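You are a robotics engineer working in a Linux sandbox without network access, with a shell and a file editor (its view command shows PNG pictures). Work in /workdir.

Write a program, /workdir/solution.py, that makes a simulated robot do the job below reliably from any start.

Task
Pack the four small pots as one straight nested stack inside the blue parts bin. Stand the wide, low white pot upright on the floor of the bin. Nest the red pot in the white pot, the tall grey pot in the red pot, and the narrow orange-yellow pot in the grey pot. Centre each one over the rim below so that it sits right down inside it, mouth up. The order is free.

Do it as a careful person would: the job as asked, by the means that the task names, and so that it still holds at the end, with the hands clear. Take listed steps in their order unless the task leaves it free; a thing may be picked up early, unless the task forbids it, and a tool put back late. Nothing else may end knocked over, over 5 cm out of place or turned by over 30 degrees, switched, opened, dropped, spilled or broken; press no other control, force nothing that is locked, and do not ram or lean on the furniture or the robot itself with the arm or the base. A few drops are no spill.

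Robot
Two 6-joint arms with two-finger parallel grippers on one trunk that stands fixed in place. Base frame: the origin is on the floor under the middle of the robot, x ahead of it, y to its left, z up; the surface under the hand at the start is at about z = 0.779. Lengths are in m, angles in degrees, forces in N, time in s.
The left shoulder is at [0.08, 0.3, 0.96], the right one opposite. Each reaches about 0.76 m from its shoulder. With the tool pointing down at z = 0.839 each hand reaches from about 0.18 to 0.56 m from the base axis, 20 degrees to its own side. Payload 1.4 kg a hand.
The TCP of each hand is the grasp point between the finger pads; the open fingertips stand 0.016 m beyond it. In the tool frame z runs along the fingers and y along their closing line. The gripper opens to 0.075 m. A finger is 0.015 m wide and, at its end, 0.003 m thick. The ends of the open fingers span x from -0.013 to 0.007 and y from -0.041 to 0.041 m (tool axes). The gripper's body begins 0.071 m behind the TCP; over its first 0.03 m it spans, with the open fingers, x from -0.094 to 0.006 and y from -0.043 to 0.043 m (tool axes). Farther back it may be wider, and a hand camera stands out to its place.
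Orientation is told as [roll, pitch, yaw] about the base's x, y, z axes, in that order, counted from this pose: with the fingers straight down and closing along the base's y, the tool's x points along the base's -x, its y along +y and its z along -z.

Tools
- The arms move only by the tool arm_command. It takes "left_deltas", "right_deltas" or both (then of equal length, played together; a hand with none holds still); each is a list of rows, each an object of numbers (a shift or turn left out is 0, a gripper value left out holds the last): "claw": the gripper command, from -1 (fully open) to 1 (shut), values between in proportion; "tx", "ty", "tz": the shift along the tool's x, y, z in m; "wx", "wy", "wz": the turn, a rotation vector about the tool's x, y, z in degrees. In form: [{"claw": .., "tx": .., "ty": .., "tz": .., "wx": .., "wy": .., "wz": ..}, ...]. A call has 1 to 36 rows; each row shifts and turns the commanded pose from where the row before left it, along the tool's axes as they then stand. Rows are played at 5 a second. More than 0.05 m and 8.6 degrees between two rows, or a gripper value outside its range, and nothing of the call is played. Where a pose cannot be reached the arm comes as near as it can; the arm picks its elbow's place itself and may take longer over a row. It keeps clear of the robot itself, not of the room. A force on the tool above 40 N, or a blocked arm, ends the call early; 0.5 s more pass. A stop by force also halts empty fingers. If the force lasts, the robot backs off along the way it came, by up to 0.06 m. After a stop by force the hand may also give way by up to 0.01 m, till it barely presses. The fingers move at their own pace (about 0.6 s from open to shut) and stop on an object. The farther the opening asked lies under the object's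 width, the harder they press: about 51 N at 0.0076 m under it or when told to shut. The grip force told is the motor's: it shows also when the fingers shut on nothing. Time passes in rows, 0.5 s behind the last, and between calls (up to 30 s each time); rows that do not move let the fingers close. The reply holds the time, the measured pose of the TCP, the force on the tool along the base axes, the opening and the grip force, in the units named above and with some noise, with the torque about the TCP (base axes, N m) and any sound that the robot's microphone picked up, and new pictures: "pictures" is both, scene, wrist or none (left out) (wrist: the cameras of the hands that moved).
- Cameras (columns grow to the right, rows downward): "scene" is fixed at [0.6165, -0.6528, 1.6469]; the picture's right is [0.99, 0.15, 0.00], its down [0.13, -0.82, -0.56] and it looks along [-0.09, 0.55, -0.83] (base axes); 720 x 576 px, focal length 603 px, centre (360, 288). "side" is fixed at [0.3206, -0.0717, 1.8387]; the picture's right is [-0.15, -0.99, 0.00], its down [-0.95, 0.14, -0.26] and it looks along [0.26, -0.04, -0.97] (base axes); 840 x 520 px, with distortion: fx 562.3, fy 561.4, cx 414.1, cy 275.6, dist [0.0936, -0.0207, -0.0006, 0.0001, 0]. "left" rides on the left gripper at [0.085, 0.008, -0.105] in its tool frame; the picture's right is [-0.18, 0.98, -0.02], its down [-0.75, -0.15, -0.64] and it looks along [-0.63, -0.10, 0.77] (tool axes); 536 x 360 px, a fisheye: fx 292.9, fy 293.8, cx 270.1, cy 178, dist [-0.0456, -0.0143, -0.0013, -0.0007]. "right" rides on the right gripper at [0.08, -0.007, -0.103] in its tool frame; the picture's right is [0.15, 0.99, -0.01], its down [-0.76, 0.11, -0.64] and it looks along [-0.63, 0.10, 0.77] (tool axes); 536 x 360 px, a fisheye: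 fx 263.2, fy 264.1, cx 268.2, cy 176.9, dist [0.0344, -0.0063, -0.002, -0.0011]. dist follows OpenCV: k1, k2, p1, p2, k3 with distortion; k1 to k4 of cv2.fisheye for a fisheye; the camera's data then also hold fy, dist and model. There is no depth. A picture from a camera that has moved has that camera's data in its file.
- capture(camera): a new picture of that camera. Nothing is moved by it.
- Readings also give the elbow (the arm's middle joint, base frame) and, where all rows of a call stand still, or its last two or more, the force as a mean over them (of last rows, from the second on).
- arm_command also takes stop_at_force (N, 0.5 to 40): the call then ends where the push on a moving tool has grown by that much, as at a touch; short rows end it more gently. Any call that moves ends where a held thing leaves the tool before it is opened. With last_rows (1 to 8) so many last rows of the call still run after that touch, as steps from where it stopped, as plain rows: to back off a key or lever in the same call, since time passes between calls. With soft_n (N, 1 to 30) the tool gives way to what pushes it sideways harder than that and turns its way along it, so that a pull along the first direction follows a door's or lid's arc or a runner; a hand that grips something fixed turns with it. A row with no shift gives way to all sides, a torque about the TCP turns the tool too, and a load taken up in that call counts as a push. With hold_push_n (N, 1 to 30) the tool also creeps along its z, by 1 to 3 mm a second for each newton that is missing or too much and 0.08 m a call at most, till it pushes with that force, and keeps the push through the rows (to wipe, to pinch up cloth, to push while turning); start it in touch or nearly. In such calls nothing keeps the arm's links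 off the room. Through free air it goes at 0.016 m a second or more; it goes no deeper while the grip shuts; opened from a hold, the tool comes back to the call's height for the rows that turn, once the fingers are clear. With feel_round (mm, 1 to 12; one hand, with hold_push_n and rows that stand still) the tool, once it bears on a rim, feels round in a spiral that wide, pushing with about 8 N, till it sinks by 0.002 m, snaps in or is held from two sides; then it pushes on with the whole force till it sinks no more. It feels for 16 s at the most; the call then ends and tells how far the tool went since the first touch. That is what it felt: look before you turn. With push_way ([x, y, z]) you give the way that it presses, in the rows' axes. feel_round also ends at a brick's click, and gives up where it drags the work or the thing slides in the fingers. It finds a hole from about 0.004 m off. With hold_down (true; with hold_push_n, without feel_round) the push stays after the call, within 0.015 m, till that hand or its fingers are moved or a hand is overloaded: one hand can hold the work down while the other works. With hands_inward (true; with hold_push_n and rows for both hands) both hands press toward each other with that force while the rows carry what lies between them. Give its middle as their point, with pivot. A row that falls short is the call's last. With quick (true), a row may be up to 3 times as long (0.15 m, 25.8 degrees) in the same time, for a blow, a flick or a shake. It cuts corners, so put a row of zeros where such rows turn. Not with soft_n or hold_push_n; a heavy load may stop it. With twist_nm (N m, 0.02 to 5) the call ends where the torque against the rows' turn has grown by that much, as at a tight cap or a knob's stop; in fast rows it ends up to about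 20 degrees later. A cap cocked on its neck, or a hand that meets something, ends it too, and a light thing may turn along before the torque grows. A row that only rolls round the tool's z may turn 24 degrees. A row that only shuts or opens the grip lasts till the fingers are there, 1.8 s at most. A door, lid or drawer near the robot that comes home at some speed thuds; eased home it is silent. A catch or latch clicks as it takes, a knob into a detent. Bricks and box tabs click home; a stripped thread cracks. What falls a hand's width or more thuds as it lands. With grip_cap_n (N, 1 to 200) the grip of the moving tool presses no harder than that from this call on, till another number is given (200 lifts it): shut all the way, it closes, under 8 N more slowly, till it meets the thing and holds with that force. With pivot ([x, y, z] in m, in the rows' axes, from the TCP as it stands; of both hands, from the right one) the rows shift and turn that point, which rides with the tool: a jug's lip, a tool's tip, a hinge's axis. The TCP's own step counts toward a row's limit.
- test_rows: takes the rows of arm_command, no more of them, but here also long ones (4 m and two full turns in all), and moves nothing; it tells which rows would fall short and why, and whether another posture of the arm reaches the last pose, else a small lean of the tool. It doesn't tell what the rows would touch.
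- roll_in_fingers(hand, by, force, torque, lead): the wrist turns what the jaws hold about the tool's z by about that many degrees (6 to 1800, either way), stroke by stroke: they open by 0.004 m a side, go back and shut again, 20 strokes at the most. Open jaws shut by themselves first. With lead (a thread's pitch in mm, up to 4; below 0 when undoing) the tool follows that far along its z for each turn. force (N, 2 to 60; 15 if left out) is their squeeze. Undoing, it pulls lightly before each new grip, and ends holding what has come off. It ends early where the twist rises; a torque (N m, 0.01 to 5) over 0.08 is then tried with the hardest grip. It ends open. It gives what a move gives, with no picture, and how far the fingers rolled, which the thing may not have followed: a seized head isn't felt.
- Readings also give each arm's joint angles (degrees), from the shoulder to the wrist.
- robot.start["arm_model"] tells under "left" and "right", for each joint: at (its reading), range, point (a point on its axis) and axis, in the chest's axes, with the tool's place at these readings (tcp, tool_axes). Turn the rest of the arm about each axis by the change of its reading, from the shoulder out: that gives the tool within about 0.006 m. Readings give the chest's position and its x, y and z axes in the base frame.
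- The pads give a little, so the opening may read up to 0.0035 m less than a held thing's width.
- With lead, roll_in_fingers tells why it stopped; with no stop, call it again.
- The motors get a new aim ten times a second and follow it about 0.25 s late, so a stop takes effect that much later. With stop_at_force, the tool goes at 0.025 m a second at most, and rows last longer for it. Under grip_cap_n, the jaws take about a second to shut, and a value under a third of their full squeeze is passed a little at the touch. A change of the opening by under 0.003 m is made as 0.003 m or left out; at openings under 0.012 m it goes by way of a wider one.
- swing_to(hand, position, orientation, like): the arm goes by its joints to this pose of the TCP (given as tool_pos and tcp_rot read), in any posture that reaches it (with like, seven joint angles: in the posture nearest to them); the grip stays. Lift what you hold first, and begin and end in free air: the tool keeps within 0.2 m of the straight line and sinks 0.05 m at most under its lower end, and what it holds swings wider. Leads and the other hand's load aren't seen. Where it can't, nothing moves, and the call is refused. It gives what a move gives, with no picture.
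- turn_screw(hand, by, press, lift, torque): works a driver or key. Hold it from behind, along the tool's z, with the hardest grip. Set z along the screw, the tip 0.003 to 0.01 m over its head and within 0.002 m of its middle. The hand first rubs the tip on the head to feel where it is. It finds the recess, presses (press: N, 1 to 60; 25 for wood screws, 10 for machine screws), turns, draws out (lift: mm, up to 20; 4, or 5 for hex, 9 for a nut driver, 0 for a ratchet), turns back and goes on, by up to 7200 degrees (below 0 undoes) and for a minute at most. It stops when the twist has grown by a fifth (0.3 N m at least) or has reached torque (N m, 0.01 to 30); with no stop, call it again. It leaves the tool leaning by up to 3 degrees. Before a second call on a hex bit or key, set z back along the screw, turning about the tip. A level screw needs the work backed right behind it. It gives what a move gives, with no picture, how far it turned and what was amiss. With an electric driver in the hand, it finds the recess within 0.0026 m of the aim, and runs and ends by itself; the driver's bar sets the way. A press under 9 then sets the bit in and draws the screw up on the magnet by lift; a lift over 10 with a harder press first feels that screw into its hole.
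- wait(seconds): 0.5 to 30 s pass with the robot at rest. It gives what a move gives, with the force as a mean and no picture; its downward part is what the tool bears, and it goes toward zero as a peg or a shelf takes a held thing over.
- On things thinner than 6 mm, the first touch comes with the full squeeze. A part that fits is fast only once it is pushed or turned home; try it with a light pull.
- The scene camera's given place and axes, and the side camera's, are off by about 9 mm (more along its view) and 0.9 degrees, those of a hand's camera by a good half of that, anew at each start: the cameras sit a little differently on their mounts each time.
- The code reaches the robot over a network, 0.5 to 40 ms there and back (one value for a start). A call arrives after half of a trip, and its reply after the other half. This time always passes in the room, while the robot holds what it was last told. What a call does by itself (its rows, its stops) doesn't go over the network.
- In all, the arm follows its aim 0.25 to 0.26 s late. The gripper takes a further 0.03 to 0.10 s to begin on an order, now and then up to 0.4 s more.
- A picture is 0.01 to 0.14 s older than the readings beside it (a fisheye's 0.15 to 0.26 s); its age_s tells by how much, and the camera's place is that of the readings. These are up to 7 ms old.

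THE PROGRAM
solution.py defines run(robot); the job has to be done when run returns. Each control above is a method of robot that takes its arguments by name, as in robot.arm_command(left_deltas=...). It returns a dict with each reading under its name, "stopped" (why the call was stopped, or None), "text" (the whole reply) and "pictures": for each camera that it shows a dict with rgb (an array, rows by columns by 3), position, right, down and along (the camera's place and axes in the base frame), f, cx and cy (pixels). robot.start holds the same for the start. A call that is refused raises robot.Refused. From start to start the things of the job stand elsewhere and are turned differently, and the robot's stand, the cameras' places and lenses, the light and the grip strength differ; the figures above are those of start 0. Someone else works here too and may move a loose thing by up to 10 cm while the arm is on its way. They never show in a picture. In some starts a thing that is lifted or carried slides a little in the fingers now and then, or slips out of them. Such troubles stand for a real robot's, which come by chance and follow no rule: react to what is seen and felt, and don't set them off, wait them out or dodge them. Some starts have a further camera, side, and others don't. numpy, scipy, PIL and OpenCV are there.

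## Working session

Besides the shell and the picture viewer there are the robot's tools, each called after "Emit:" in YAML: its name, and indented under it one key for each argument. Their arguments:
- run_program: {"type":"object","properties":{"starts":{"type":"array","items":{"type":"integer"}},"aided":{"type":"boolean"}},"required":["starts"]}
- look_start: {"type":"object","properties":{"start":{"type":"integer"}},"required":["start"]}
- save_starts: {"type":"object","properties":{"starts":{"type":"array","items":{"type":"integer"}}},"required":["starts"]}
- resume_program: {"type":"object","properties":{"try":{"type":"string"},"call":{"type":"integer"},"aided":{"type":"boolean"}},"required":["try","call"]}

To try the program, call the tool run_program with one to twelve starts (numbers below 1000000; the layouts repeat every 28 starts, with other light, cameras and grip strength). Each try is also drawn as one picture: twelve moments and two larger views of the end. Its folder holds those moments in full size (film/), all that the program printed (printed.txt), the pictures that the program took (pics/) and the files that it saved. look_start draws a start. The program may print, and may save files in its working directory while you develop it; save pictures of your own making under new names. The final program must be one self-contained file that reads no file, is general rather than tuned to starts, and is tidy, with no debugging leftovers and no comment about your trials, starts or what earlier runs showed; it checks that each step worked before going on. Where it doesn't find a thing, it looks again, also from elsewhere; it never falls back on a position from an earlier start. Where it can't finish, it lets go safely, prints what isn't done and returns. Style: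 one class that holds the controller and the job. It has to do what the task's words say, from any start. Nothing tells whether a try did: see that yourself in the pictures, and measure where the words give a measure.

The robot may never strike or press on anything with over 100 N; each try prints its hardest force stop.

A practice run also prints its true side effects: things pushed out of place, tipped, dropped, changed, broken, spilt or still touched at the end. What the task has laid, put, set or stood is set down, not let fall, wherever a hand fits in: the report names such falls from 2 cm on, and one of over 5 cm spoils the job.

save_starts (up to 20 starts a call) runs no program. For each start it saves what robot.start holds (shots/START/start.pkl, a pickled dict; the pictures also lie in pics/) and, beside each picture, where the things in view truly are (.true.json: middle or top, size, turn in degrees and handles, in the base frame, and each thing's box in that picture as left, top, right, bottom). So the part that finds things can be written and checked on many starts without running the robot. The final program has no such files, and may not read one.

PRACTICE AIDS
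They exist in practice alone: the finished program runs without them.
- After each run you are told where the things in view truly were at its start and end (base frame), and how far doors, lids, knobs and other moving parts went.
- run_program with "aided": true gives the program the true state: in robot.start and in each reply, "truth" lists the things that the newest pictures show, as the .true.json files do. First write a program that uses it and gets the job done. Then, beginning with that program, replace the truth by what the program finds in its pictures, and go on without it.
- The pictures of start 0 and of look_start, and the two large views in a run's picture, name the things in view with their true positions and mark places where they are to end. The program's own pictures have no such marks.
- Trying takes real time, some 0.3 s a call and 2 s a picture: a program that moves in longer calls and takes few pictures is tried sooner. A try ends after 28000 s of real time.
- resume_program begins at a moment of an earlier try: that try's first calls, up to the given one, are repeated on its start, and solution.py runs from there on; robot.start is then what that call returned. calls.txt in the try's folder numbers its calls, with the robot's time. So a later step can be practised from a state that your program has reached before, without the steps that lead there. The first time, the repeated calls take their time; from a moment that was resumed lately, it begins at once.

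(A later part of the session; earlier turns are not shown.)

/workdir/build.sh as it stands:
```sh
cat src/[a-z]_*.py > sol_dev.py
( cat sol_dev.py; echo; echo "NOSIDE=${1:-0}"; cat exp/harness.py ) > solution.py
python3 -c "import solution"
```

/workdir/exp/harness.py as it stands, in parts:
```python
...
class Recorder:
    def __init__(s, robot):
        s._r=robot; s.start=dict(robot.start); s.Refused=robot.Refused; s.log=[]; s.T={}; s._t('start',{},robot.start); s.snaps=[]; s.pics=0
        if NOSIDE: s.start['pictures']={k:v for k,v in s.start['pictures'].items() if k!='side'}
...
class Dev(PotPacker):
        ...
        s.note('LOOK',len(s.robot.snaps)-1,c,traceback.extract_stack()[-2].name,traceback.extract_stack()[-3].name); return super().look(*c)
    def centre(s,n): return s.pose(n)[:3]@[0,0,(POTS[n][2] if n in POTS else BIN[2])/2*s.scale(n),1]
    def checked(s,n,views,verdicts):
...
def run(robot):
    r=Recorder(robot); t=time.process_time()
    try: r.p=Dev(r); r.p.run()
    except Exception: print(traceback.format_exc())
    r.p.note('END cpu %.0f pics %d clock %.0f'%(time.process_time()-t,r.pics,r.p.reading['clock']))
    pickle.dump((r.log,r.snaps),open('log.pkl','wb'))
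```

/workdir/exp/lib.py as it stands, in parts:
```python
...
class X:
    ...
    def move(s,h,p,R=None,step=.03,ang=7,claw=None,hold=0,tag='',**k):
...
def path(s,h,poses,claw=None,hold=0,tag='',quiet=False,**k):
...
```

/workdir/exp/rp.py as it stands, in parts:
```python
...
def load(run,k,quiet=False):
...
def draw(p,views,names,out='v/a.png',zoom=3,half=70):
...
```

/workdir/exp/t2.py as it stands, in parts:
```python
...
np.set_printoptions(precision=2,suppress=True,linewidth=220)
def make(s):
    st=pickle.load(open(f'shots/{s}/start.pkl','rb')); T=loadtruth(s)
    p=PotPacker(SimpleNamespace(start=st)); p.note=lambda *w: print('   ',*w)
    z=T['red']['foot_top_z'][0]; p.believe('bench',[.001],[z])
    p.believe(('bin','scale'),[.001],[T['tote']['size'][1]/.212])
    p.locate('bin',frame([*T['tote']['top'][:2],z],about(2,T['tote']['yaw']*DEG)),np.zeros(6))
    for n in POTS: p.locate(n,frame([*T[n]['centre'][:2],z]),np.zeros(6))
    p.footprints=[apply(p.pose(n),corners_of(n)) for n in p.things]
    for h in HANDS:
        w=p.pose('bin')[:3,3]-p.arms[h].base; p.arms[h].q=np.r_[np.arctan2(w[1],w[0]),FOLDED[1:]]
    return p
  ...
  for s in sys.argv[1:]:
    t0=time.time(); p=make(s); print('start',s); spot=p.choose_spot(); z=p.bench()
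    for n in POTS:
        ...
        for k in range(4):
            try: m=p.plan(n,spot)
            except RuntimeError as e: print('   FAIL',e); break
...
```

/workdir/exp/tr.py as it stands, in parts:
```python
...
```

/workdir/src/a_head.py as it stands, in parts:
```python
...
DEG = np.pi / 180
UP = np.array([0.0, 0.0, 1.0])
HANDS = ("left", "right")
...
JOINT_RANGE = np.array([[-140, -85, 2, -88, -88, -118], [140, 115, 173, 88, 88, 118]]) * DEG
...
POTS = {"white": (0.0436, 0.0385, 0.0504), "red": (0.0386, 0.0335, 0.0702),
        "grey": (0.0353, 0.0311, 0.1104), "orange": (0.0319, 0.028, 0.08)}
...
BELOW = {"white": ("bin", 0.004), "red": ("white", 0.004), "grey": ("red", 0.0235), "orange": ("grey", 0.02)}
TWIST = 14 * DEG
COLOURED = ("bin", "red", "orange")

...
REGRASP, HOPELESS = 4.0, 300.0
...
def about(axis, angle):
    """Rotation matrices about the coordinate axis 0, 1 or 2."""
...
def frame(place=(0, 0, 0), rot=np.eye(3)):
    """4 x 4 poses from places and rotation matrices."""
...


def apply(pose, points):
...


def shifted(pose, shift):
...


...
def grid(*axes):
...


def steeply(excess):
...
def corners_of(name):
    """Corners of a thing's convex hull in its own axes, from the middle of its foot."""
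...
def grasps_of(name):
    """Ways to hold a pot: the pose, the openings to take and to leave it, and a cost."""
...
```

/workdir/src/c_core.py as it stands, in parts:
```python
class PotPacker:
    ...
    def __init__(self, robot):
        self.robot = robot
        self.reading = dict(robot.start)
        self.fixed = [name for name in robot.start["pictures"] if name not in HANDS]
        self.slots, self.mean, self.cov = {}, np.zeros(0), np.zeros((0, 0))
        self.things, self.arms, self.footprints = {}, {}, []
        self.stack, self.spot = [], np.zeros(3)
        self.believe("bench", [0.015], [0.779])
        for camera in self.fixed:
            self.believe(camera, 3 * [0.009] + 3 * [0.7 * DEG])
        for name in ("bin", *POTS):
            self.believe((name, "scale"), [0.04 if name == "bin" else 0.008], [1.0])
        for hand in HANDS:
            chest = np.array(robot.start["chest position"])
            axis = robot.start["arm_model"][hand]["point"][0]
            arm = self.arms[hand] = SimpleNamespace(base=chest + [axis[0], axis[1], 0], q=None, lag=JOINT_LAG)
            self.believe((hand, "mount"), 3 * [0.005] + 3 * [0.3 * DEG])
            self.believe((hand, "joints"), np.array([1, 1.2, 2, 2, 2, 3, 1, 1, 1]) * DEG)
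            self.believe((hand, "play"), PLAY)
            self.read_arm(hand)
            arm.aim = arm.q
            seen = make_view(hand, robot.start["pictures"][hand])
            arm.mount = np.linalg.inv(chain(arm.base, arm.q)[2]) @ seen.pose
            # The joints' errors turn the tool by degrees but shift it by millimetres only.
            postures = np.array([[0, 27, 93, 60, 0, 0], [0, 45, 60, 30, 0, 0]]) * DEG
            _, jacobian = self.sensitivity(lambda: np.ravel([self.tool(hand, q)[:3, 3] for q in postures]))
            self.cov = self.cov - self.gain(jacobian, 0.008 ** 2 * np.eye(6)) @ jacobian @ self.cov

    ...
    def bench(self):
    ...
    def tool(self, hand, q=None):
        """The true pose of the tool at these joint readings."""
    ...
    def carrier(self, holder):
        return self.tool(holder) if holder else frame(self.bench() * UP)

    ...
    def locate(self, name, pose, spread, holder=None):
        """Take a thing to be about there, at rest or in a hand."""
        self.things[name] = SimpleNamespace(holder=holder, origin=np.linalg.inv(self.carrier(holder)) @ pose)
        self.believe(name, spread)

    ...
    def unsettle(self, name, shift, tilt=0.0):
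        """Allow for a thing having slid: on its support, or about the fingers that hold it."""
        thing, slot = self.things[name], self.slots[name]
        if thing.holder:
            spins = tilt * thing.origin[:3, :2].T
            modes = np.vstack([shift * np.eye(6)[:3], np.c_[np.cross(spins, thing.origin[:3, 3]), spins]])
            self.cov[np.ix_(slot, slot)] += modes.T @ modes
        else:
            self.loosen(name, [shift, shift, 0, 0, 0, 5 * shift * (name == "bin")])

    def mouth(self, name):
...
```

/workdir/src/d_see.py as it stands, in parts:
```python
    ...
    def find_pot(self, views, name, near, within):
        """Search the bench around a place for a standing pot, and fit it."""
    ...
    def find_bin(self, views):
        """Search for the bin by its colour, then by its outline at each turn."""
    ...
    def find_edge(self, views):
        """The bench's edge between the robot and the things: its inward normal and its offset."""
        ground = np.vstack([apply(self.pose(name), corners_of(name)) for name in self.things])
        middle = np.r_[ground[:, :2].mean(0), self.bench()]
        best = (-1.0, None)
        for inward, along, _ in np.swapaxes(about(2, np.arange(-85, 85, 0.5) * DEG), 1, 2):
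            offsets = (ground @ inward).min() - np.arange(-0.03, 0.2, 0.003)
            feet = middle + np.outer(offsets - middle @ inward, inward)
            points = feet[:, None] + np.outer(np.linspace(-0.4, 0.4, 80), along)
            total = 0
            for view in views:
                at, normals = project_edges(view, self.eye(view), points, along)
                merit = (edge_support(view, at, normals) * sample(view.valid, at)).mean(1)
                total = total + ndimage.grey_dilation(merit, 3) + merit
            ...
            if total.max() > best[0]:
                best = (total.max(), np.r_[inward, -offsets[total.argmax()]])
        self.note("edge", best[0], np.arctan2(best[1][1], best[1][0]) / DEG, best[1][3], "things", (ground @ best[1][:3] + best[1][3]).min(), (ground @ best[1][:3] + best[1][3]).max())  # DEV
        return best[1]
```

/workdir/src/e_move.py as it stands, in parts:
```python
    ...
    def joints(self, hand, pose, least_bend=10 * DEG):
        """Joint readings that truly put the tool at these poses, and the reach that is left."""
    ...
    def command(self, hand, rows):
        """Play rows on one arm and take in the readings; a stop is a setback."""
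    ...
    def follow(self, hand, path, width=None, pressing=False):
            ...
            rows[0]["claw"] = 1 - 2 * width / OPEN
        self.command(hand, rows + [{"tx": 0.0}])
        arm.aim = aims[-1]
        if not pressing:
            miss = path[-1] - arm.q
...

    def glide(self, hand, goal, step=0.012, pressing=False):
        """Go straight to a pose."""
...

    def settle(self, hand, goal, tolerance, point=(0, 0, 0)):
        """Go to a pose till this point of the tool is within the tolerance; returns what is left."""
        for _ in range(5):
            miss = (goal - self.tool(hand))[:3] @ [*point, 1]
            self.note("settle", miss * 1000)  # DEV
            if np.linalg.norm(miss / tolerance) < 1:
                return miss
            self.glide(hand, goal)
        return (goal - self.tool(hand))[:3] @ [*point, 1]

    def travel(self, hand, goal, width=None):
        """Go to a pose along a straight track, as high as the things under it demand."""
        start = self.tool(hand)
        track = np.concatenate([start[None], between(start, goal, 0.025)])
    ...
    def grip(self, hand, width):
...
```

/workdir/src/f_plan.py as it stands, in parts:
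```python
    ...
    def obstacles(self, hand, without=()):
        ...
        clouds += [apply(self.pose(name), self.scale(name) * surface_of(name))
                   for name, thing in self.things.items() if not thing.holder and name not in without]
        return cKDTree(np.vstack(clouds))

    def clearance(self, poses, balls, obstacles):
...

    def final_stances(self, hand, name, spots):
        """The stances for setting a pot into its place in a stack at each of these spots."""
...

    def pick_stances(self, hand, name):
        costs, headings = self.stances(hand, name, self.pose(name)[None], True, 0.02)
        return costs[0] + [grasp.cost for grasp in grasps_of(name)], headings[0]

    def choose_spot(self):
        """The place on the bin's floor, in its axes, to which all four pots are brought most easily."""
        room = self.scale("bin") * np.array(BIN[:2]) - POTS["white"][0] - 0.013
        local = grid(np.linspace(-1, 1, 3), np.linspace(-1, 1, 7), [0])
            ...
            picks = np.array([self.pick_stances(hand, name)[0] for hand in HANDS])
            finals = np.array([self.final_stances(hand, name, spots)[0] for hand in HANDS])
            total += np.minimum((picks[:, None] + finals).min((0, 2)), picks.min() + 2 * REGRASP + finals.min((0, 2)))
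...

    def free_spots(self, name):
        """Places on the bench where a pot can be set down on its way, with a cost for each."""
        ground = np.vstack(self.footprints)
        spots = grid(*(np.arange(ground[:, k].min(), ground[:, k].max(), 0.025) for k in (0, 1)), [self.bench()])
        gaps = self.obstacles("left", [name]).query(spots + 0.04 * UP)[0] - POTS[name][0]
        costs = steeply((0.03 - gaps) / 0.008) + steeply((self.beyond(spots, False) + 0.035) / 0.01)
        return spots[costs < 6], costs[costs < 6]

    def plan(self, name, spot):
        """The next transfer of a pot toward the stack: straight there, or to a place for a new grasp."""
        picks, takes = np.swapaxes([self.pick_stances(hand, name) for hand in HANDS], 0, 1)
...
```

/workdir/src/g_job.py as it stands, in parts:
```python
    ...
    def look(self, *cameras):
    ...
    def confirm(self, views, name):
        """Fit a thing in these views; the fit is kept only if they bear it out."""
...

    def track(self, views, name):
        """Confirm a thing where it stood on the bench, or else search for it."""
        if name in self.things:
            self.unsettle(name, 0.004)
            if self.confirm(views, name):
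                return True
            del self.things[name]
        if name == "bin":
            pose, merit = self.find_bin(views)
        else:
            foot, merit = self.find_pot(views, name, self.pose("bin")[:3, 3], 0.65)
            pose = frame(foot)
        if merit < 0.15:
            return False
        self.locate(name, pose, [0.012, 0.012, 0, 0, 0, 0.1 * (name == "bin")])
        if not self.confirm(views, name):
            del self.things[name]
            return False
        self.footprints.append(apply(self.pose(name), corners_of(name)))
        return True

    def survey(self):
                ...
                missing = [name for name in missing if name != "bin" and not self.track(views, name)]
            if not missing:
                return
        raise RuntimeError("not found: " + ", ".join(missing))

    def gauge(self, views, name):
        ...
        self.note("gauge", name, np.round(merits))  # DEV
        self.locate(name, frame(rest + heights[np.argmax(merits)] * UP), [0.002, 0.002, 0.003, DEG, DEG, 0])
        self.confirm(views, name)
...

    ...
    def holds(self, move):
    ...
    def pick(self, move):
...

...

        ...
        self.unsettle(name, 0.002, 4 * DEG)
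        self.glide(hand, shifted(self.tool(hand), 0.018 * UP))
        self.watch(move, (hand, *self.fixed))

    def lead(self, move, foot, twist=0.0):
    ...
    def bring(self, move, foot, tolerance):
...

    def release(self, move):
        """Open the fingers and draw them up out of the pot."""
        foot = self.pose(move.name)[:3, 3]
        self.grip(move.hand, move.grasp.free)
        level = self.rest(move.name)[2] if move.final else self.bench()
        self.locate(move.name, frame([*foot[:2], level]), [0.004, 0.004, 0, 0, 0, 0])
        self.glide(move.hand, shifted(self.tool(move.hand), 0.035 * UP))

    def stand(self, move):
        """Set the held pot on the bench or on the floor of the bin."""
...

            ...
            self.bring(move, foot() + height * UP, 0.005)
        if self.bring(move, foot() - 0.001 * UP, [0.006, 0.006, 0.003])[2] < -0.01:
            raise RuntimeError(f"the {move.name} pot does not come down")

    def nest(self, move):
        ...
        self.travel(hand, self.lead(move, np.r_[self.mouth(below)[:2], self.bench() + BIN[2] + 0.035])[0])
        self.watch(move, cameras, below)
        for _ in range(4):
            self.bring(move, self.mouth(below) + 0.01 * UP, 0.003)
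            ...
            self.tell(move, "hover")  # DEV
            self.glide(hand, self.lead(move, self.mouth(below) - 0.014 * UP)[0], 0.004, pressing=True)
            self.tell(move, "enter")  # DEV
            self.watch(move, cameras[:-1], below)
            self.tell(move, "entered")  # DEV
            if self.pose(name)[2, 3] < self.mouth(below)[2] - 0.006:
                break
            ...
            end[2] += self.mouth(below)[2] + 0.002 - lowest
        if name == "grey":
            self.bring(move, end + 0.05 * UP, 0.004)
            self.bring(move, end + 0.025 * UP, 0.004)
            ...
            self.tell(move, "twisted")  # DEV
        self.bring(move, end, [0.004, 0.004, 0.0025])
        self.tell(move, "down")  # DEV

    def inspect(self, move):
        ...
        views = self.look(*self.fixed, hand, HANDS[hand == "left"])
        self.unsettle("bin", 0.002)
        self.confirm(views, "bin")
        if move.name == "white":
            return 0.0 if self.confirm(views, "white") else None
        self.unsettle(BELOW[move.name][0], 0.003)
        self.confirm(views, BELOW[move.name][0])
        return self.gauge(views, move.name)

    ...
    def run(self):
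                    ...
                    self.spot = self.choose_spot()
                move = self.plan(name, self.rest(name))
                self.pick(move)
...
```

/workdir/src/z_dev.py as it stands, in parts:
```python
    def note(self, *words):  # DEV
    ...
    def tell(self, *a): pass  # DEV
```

View /workdir/v/a.png

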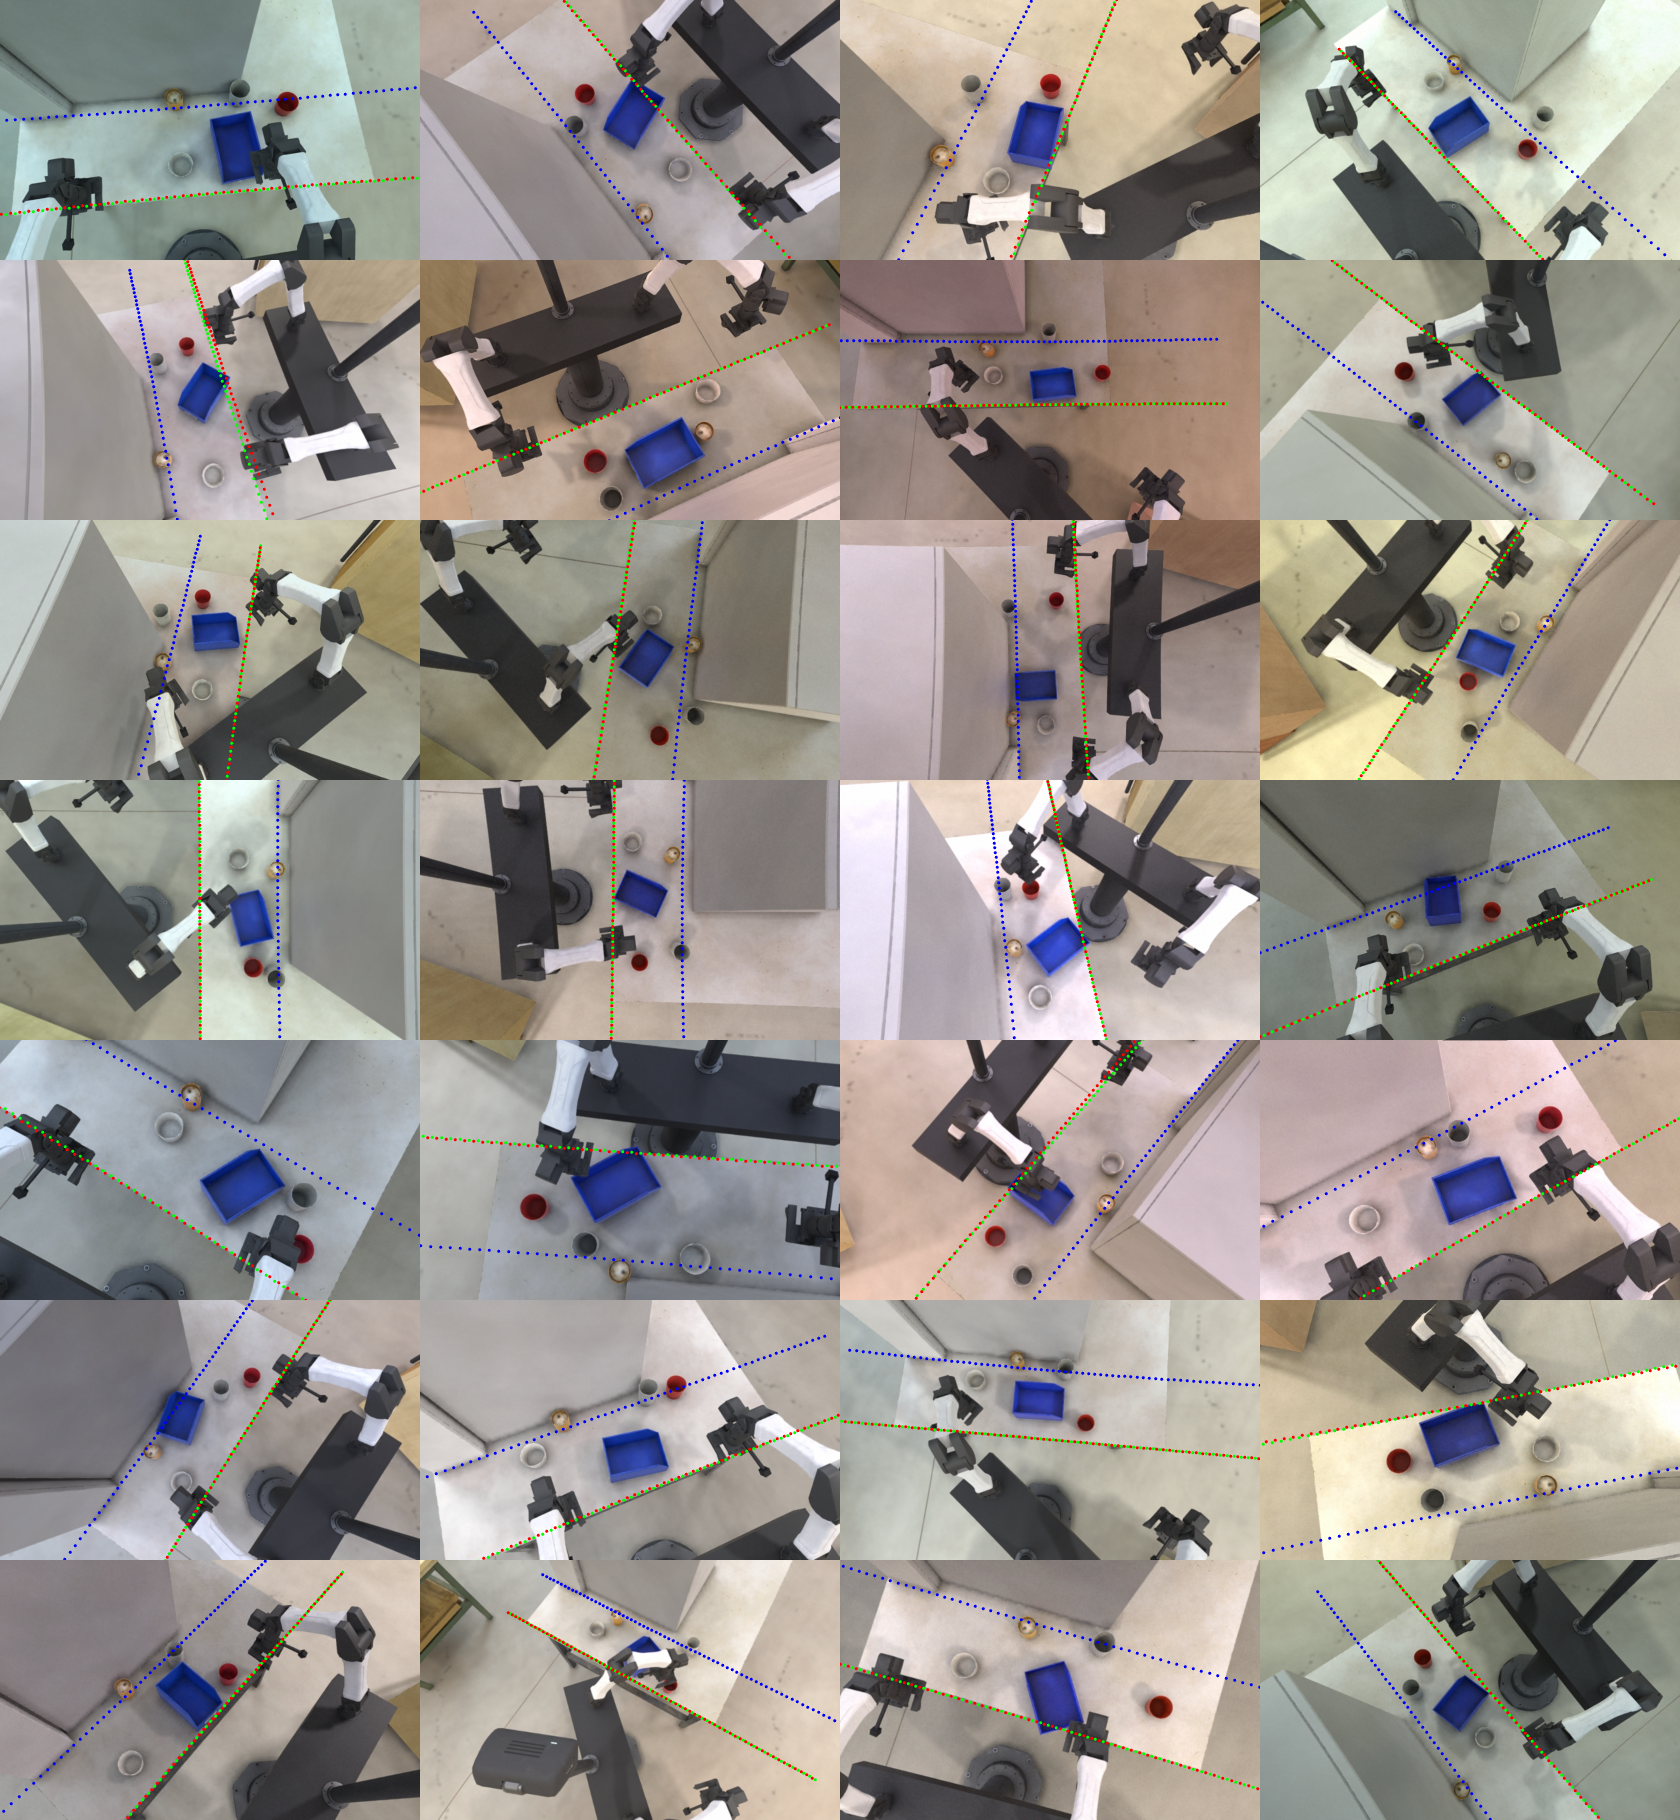

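```bash
cd /workdir && export OMP_NUM_THREADS=1
python3 - <<'EOF'
def sub(f,*pairs):
    s=open(f).read()
    for a,b in zip(pairs[::2],pairs[1::2]):
        assert s.count(a)==1,(f,a,s.count(a)); s=s.replace(a,b)
    open(f,'w').write(s)
open('exp/ed.py','w').write('''def sub(f,*pairs):
    s=open(f).read()
    for a,b in zip(pairs[::2],pairs[1::2]):
        assert s.count(a)==1,(f,a,s.count(a)); s=s.replace(a,b)
    open(f,'w').write(s)
def method(f,name,new):
    import re
    s=open(f).read(); m=re.search(r'^( *)def %s\\(.*?(?=^\\1(def |# ---)|^(def|class|# ---)|\\Z)'%name,s,re.S|re.M); assert m,name
    tail='\\n\\n' if m.group(1) else '\\n\\n\\n'
    open(f,'w').write(s[:m.start()]+(new.strip('\\n')+tail if new else '')+s[m.end():])
''')
import sys; sys.path.insert(0,'exp')
from ed import *
sub('src/a_head.py','TWIST = 14 * DEG\n','''# The depth of the bench in front of the cabinet that stands on it.
STRIP = 0.405
''')
sub('src/c_core.py','''        return self.tool(holder) if holder else frame(self.bench() * UP)''','''        """Pose of what bears a thing: a hand, another thing, or else the bench."""
        if holder in HANDS:
            return self.tool(holder)
        return self.pose(holder) if holder else frame(self.bench() * UP)''',
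'''        if thing.holder:
''','''        if thing.holder in HANDS:
''','"""Take a thing to be about there, at rest or in a hand."""','"""Take a thing to be about there."""',
'self.stack, self.spot = [], np.zeros(3)','self.stack, self.spot, self.edge = [], np.zeros(3), None')
sub('src/d_see.py','''        ground = np.vstack([apply(self.pose(name), corners_of(name)) for name in self.things])
''','''        ground = np.vstack(self.footprints)
''','"""The bench\'s edge between the robot and the things: its inward normal and its offset."""','"""Axes on the bench\'s edge between the robot and the things, with x pointing inward."""',
'''        for inward, along, _ in np.swapaxes(about(2, np.arange(-85, 85, 0.5) * DEG), 1, 2):
''','''        for rot in about(2, np.arange(-85, 85, 0.5) * DEG):
            inward, along, _ = rot.T
''','np.r_[inward, -offsets[total.argmax()]])','frame(offsets[total.argmax()] * inward, rot))',
'''np.arctan2(best[1][1], best[1][0]) / DEG, best[1][3], "things", (ground @ best[1][:3] + best[1][3]).min(), (ground @ best[1][:3] + best[1][3]).max())''','''np.arctan2(best[1][1, 0], best[1][0, 0]) / DEG, np.linalg.norm(best[1][:3, 3]))''')
f='src/f_plan.py'
sub(f,'if not thing.holder and name not in without]','if thing.holder not in HANDS and name not in without]')
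method(f,'beyond','''
    def from_cabinet(self, points):
        """Distance from the cabinet, which is taken to reach as far right as the things allow."""
        ground, points = (apply(np.linalg.inv(self.edge), p) for p in (np.vstack(self.footprints), points))
        corner = ground[ground[:, 0] > STRIP + 0.012, 1].max(initial=-np.inf) + 0.03
        return np.maximum(STRIP - points[..., 0], corner - points[..., 1])
''')
method(f,'stances','''
    def stances(self, hand, grasps, pots, taking, lift, without):
        """For each pose of a pot and each grasp: the cost of the best heading, and that heading.

        The hand has to come down by the lift; the things named in `without` are no obstacles.
        """
        obstacles, headings = self.obstacles(hand, without), np.arange(0, 360, 5) * DEG
        costs = np.zeros((len(pots), len(grasps), len(headings)))
        for cost, grasp in zip(np.swapaxes(costs, 0, 1), grasps):
            poses = pots[:, None] @ frame(rot=about(2, headings)) @ grasp.pose
            for height in (0, lift):
                q, spare = self.joints(hand, shifted(poses, height * UP))
                margin = np.minimum(q - JOINT_RANGE[0], JOINT_RANGE[1] - q).min(-1)
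                np.maximum(cost, 0.02 / np.maximum(spare + 0.002, 0.002) + steeply((0.003 - spare) / 0.001)
                           + steeply((10 * DEG - margin) / (2 * DEG)) + 0.3 * (q[..., 4:] ** 2).sum(-1), out=cost)
            near = cost < HOPELESS
            if near.any():
                balls = self.balls(hand, grasp.wide if taking else grasp.free)
                behind = (self.from_cabinet(apply(poses[near], balls[:, :3])) - balls[:, 3]).min(-1)
                cost[near] += (steeply((0.012 - self.clearance(poses[near], balls, obstacles)) / 0.004)
                               + steeply((0.012 - behind) / 0.005))
        return costs.min(-1), headings[costs.argmin(-1)]
''')
method(f,'final_stances','''
    def final_stances(self, hand, name, grasps, spots):
        """The stances for setting a pot into its place in a stack at each of these spots."""
        below, floor = BELOW[name]
        stack = list(POTS)[:list(POTS).index(name) + 1]
        rest = self.bench() + sum(BELOW[pot][1] for pot in stack)
        entry = rest + (0.03 if below == "bin" else POTS[below][2] - floor + 0.007)
        level = max(rest, entry + 0.007 - POTS[name][2])
        pots = frame(np.c_[spots[:, :2], np.full(len(spots), level)])
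        return self.stances(hand, grasps, pots, False, entry - level, stack)
''')
sub(f,'self.stances(hand, name, self.pose(name)[None], True, 0.02)','self.stances(hand, grasps_of(name), self.pose(name)[None], True, 0.02, [name])',
'self.final_stances(hand, name, spots)[0]','self.final_stances(hand, name, grasps_of(name), spots)[0]',
'- POTS["white"][0] - 0.013','- POTS["white"][0] - 0.016')
method(f,'free_spots','''
    def free_spots(self, name):
        """Places on the bench where a pot can be set down on its way, with a cost for each."""
        ground = apply(np.linalg.inv(self.edge), np.vstack(self.footprints))[:, 1]
        spots = apply(self.edge, grid(np.arange(0.09, STRIP - 0.06, 0.025),
                                      np.arange(ground.min() + 0.04, ground.max() - 0.04, 0.025), [self.bench()]))
        gaps = self.obstacles("left", [name]).query(spots + 0.04 * UP)[0] - POTS[name][0]
        costs = steeply((0.03 - gaps) / 0.008)
        return spots[costs < 6], costs[costs < 6]
''')
method(f,'plan','''
    def plan(self, name):
        """The next transfer of a pot toward the stack: straight there, or to a place for a new grasp."""
        grasps, spots = grasps_of(name), self.rest(name)[None]
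        picks, takes = np.swapaxes([self.pick_stances(hand, name) for hand in HANDS], 0, 1)
        finals, leaves = np.swapaxes([self.final_stances(hand, name, grasps, spots) for hand in HANDS], 0, 1)
        totals = picks[:, None] + finals
        if totals.min() > picks.min() + finals.min() + REGRASP:
            stops, costs = self.free_spots(name)
            visits, turns = np.swapaxes([self.stances(hand, grasps, frame(stops), True, 0.02, [name])
                                         for hand in HANDS], 0, 1)
            onward = (visits + [grasp.cost for grasp in grasps]
                      + np.minimum(finals, finals.min() + 3 * REGRASP)).min((0, 2))
            totals = np.hstack([totals, picks[:, None] + visits + (REGRASP + costs + onward)[:, None]])
            leaves, spots = np.hstack([leaves, turns]), np.vstack([spots, stops])
        h, s, g = np.unravel_index(totals.argmin(), totals.shape)
        self.note("plan", name, HANDS[h], "final" if s == 0 else spots[s], "tilt", round(grasps[g].tilt / DEG), "side", grasps[g].side, "gcost %.1f pick %.1f total %.1f direct %.1f" % (grasps[g].cost, picks[h, g], totals.min(), totals[:, 0].min()))  # DEV
        if totals.min() > HOPELESS:
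            raise RuntimeError(f"no hand can bring the {name} pot to the stack")
        return SimpleNamespace(name=name, hand=HANDS[h], grasp=grasps[g], take=takes[h, g],
                               leave=leaves[h, s, g], spot=spots[s], final=s == 0)
''')
f='src/e_move.py'
method(f,'settle','''
    def settle(self, hand, goal, tolerance, point=(0, 0, 0)):
        """Bring this point of the tool to its place in a pose, sinking in short steps; returns what is left."""
        misses = []
        while True:
            miss = (goal - self.tool(hand))[:3] @ [*point, 1]
            self.note("settle", miss * 1000)  # DEV
            misses.append(np.linalg.norm(miss))
            stalled = len(misses) > 2 and misses[-1] > max(0.004, misses[-2] - 0.2 * min(misses[-2], 0.025))
            if np.linalg.norm(miss / tolerance) < 1 or stalled or len(misses) > 5 + misses[0] / 0.025:
                return miss
            self.glide(hand, shifted(goal, max(0, -miss[2] - 0.027) * UP))
''')
sub(f,'''        self.command(hand, rows + [{"tx": 0.0}])
''','''        self.command(hand, rows + [{"tx": 0.0}])
        self.moved(hand, path, np.array(aims))  # DEV
''')
f='src/g_job.py'
method(f,'track','''
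    def track(self, views, name):
        """Confirm a thing where it stood on the bench, or else search for it."""
        if name in self.things:
            self.unsettle(name, 0.004)
            if self.confirm(views, name):
                return True
        if name == "bin":
            pose, merit = self.find_bin(views)
        else:
            foot, merit = self.find_pot(views, name, self.pose("bin")[:3, 3], 0.65)
            pose = frame(foot)
        if merit > 0.15:
            self.locate(name, pose, [0.012, 0.012, 0, 0, 0, 0.1 * (name == "bin")])
            if self.confirm(views, name):
                self.footprints.append(apply(self.pose(name), corners_of(name)))
                return True
        if name != "bin":
            self.things.pop(name, None)
        return False
''')
sub(f,'''            if not missing:
                return
''','''            if not missing:
                self.edge = self.find_edge(views) if self.edge is None else self.edge
                return
''','''[0.002, 0.002, 0.003, DEG, DEG, 0])''','''[0.002, 0.002, 0.003, DEG, DEG, 0], BELOW[name][0])''')
method(f,'watch','''
    def watch(self, move, cameras, slid=0.0005):
        """Look again at a held pot and at the stack, which may have slid by about so much."""
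        if not self.holds(move):
            raise RuntimeError(f"the {move.name} pot is not in the fingers")
        views = self.look(*cameras)
        self.unsettle(move.name, 0.002, 3 * DEG)
        self.follow_stack(views, slid)
        return self.confirm(views, move.name)

    def follow_stack(self, views, slid):
        """Fit the bin and the top of the stack in it."""
        self.unsettle("bin", slid)
        self.confirm(views, "bin")
        if self.stack:
            self.unsettle("white", slid)
            self.confirm(views, self.stack[-1])
''')
sub(f,'''        self.glide(hand, shifted(self.tool(hand), 0.018 * UP))
        self.watch(move, (hand, *self.fixed))
''','''        self.settle(hand, shifted(self.tool(hand), 0.018 * UP), 0.008)
        self.watch(move, (hand, *self.fixed))
        self.tell(move, "lifted")  # DEV
        if move.final:
            grasp.pose = np.linalg.inv(self.pose(name)) @ self.tool(hand)
            move.leave = self.final_stances(hand, name, [grasp], self.rest(name)[None])[1].item()
''')
method(f,'release','''
    def release(self, move):
        """Open the fingers and draw them up out of the pot."""
        name, hand = move.name, move.hand
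        foot = np.r_[self.pose(name)[:2, 3], self.rest(name)[2] if move.final else self.bench()]
        self.grip(hand, move.grasp.free)
        self.locate(name, frame(foot), [0.004, 0.004, 0, 0, 0, 0], BELOW[name][0] if move.final else None)
        self.settle(hand, shifted(self.tool(hand), 0.03 * UP), 0.008)
''')
sub(f,'''        if self.bring(move, foot() - 0.001 * UP, [0.006, 0.006, 0.003])[2] < -0.01:
''','''        miss = self.bring(move, foot() + 0.001 * UP, [0.006, 0.006, 0.003])
        self.tell(move, "down")  # DEV
        if miss[2] < -0.01:
''','self.mouth(below) - 0.014 * UP','self.mouth(below) - 0.018 * UP','self.watch(move, cameras[:-1], below)','self.watch(move, cameras, 0.002)','self.mouth(below)[2] - 0.006','self.mouth(below)[2] - 0.009',
'''        self.watch(move, cameras, below)
        for _ in range(4):''','''        self.watch(move, cameras, 0.002)
        for _ in range(4):''','self.watch(move, cameras, below)','self.watch(move, cameras)',
'''        self.unsettle("bin", 0.002)
        self.confirm(views, "bin")
''','''        self.follow_stack(views, 0.004)
''','''        self.unsettle(BELOW[move.name][0], 0.003)
        self.confirm(views, BELOW[move.name][0])
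''','','self.plan(name, self.rest(name))','self.plan(name)','if thing.holder:','if thing.holder in HANDS:')
s=open(f).read(); a=s.index('        if name == "grey":\n'); b=s.index('        self.bring(move, end, [0.004'); open(f,'w').write(s[:a]+s[b:])
open('src/z_dev.py','a').write('    def moved(self, *a): pass  # DEV\n')
sub('exp/harness.py',"    def centre(s,n)","    def moved(s,h,path,aims): s.robot.moves.append((len(s.robot.log)-1,h,path,aims,s.arms[h].q.copy(),[f.name for f in traceback.extract_stack()[-6:-2]]))\n    def centre(s,n)","s.snaps=[];","s.snaps=[]; s.moves=[];","    pickle.dump((r.log","    pickle.dump(r.moves,open('moves.pkl','wb')); pickle.dump((r.log")
sub('exp/t2.py',"    for h in HANDS:\n        w=","    a,o=EDGES[int(s)%28]; p.edge=frame(o*about(2,a*DEG)[:,0],about(2,a*DEG))\n    for h in HANDS:\n        w=","def make(s):","""EDGES=[(-4,.394),(-1,.455),(44,.49),(2,.315),(3,.47),(-1,.408),(43.5,.48),(44.5,.451),(44,.141),(-51.5,.491),(6.5,.326),(5,.4),(-38.5,.475),(-6,.459),(-42,.323),(6,.458),(-5,.449),(3,.247),(-5,.372),(0,.418),(5,.467),(-2,.421),(38,.484),(-39.5,.477),(-2,.456),(41.5,.472),(-2,.452),(6.5,.472)]
def make(s):""","spot=p.choose_spot();","p.spot=p.choose_spot(); spot=p.rest('white');","p.plan(n,spot)","p.plan(n)")
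EOF
sh build.sh; (python3 exp/t2.py $(seq 0 13) > o1 &  python3 exp/t2.py $(seq 14 27) > o2; wait); cat o1 o2 | grep -v "s$" | awk '/^start/{printf "\n%s:",$2} /spot/{printf " spot %s %s",$3,$4} /plan/{printf " | %s %s %s t%s p%s T%s",substr($2,1,1),substr($3,1,1),($4=="final"?"":"RELAY"),$(NF-10),$(NF-4),$(NF-2)} /FAIL/{printf " FAIL"}'
```

```text
0: spot 0. -0.33 | w r  t30 p0.3 T1.0 | r r  t48 p1.0 T1.3 | g r  t57 p2.3 T2.4 | o r  t73 p7.9 T8.0
1: spot 0. -0.33 | w r  t37 p1.0 T3.2 | r r  t37 p0.7 T1.6 | g r  t65 p2.7 T3.2 | o l  t73 p4.2 T5.0
2: spot 0. -0.33 | w l  t22 p0.1 T0.4 | r l  t30 p0.5 T0.7 | g l  t57 p1.8 T1.9 | o l  t43 p0.8 T0.9
3: spot 0. -0.33 | w l  t30 p0.3 T0.9 | r l  t43 p0.7 T1.1 | g l  t69 p3.3 T3.4 | o l  t43 p0.9 T1.0
4: spot 0. 0.] | w l  t37 p0.5 T5.2 | r r  t37 p0.5 T1.5 | g r  t69 p3.3 T3.7 | o l  t73 p11.4 T11.6
5: spot 0. -0.33 | w l  t30 p0.2 T1.7 | r l  t43 p1.2 T1.9 | g r  t65 p2.3 T3.3 | o l  t53 p1.5 T2.0
6: spot 0. -0.33 | w l  t22 p0.1 T0.5 | r l  t48 p1.8 T2.8 | g l  t53 p1.5 T1.6 | o l  t37 p0.4 T0.6
7: spot 0. -0.33 | w l  t30 p0.3 T1.0 | r l  t37 p0.4 T0.9 | g l  t37 p0.6 T0.7 | o l  t30 p0.3 T0.4
8: spot 0. 0.] | w r  t30 p0.2 T0.6 | r r  t48 p1.2 T1.4 | g l  t69 p3.9 T4.1 | o l  t48 p1.1 T1.7
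9: spot 0. -0.33 | w r  t30 p1.2 T1.9 | r r  t30 p0.3 T0.6 | g r  t43 p0.9 T1.1 | o r  t57 p4.9 T5.1
10: spot 0. -0.33 | w l  t22 p0.2 T1.2 | r l  t37 p0.7 T1.2 | g r RELAY t57 p2.2 T6.9 | g l  t30 p0.2 T0.6 | o l  t48 p1.0 T1.2
11: spot 0. -0.33 | w l  t37 p0.4 T1.0 | r r  t43 p0.9 T1.3 | g r  t57 p1.7 T2.0 | o l  t57 p1.6 T1.9
12: spot 0. 0.] | w r  t37 p0.8 T1.6 | r r  t30 p0.2 T0.5 | g r  t37 p0.5 T0.7 | o r  t65 p2.7 T2.8
13: spot 0. 0.] | w r RELAY t53 p1.7 T7.3 | w r  t22 p0.2 T1.6 | r r  t30 p0.3 T0.8 | g r  t61 p2.1 T2.3 | o l  t69 p3.7 T4.2
14: spot 0. -0.33 | w r  t30 p2991.1 T2991.7 FAIL | r r  t37 p0.3 T0.8 | g r  t43 p0.5 T1.0 | o r  t61 p3.2 T3.4
15: spot 1. 0.] | w l  t53 p0.9 T41.9 | r r RELAY t37 p0.5 T22.4 | r l  t48 p0.9 T17.7 | g r  t69 p3.2 T4.2 | o l  t61 p1.7 T2.5
16: spot 0. 0.] | w l RELAY t48 p1.1 T7.9 | w r  t30 p0.6 T2.6 | r r  t37 p0.3 T0.9 | g r  t48 p0.9 T1.2 | o l  t76 p23.4 T24.2
17: spot 0. -0.33 | w r  t37 p0.6 T0.9 | r r  t22 p0.2 T0.3 | g r  t30 p0.3 T0.4 | o r  t48 p2.3 T2.4
18: spot 0. -0.33 | w r  t37 p1.2 T2.8 | r r  t30 p0.2 T0.8 | g r  t43 p0.8 T1.0 | o r  t53 p1.4 T1.5
19: spot 0. -0.33 | w l  t37 p0.4 T2.4 | r r  t37 p0.5 T0.7 | g r  t57 p2.8 T2.9 | o r  t73 p5.3 T5.4
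20: spot 1. 0.] | w l  t57 p1.3 T48.1 | r r RELAY t37 p0.4 T61.7 | r l  t69 p2.9 T57.0 | g r RELAY t48 p1.2 T9.1 | g l  t69 p2.6 T3.7 | o l  t73 p3.8 T4.6
21: spot 0. -0.33 | w l  t37 p1.7 T3.2 | r r  t57 p1.9 T2.3 | g r  t69 p3.2 T3.4 | o l  t69 p4.2 T4.4
22: spot 0. -0.33 | w l  t22 p0.4 T0.6 | r l  t30 p0.3 T0.5 | g l  t48 p1.3 T1.4 | o l  t48 p1.1 T1.2
23: spot 0. -0.33 | w r  t30 p0.4 T0.7 | r r  t22 p0.2 T0.3 | g r  t37 p0.5 T0.6 | o r  t48 p1.2 T1.3
24: spot 0. -0.33 | w l  t37 p0.4 T0.9 | r r  t43 p0.5 T0.9 | g r  t69 p3.5 T3.6 | o l  t73 p17.9 T18.1
25: spot 0. -0.33 | w l  t22 p0.2 T1.0 | r l  t30 p0.2 T0.7 | g l  t48 p1.3 T1.4 | o l  t37 p0.5 T0.6
26: spot 0. -0.33 | w l RELAY t37 p0.4 T6.3 | w r  t30 p0.7 T1.7 | r r  t37 p0.6 T1.3 | g r  t65 p2.9 T3.3 | o l  t73 p28.3 T28.6
27: spot 0. -0.33 | w l  t43 p0.6 T1.2 | r r  t48 p0.8 T1.5 | g r  t69 p3.5 T3.7 | o l  t73 p5.0 T5.2
```

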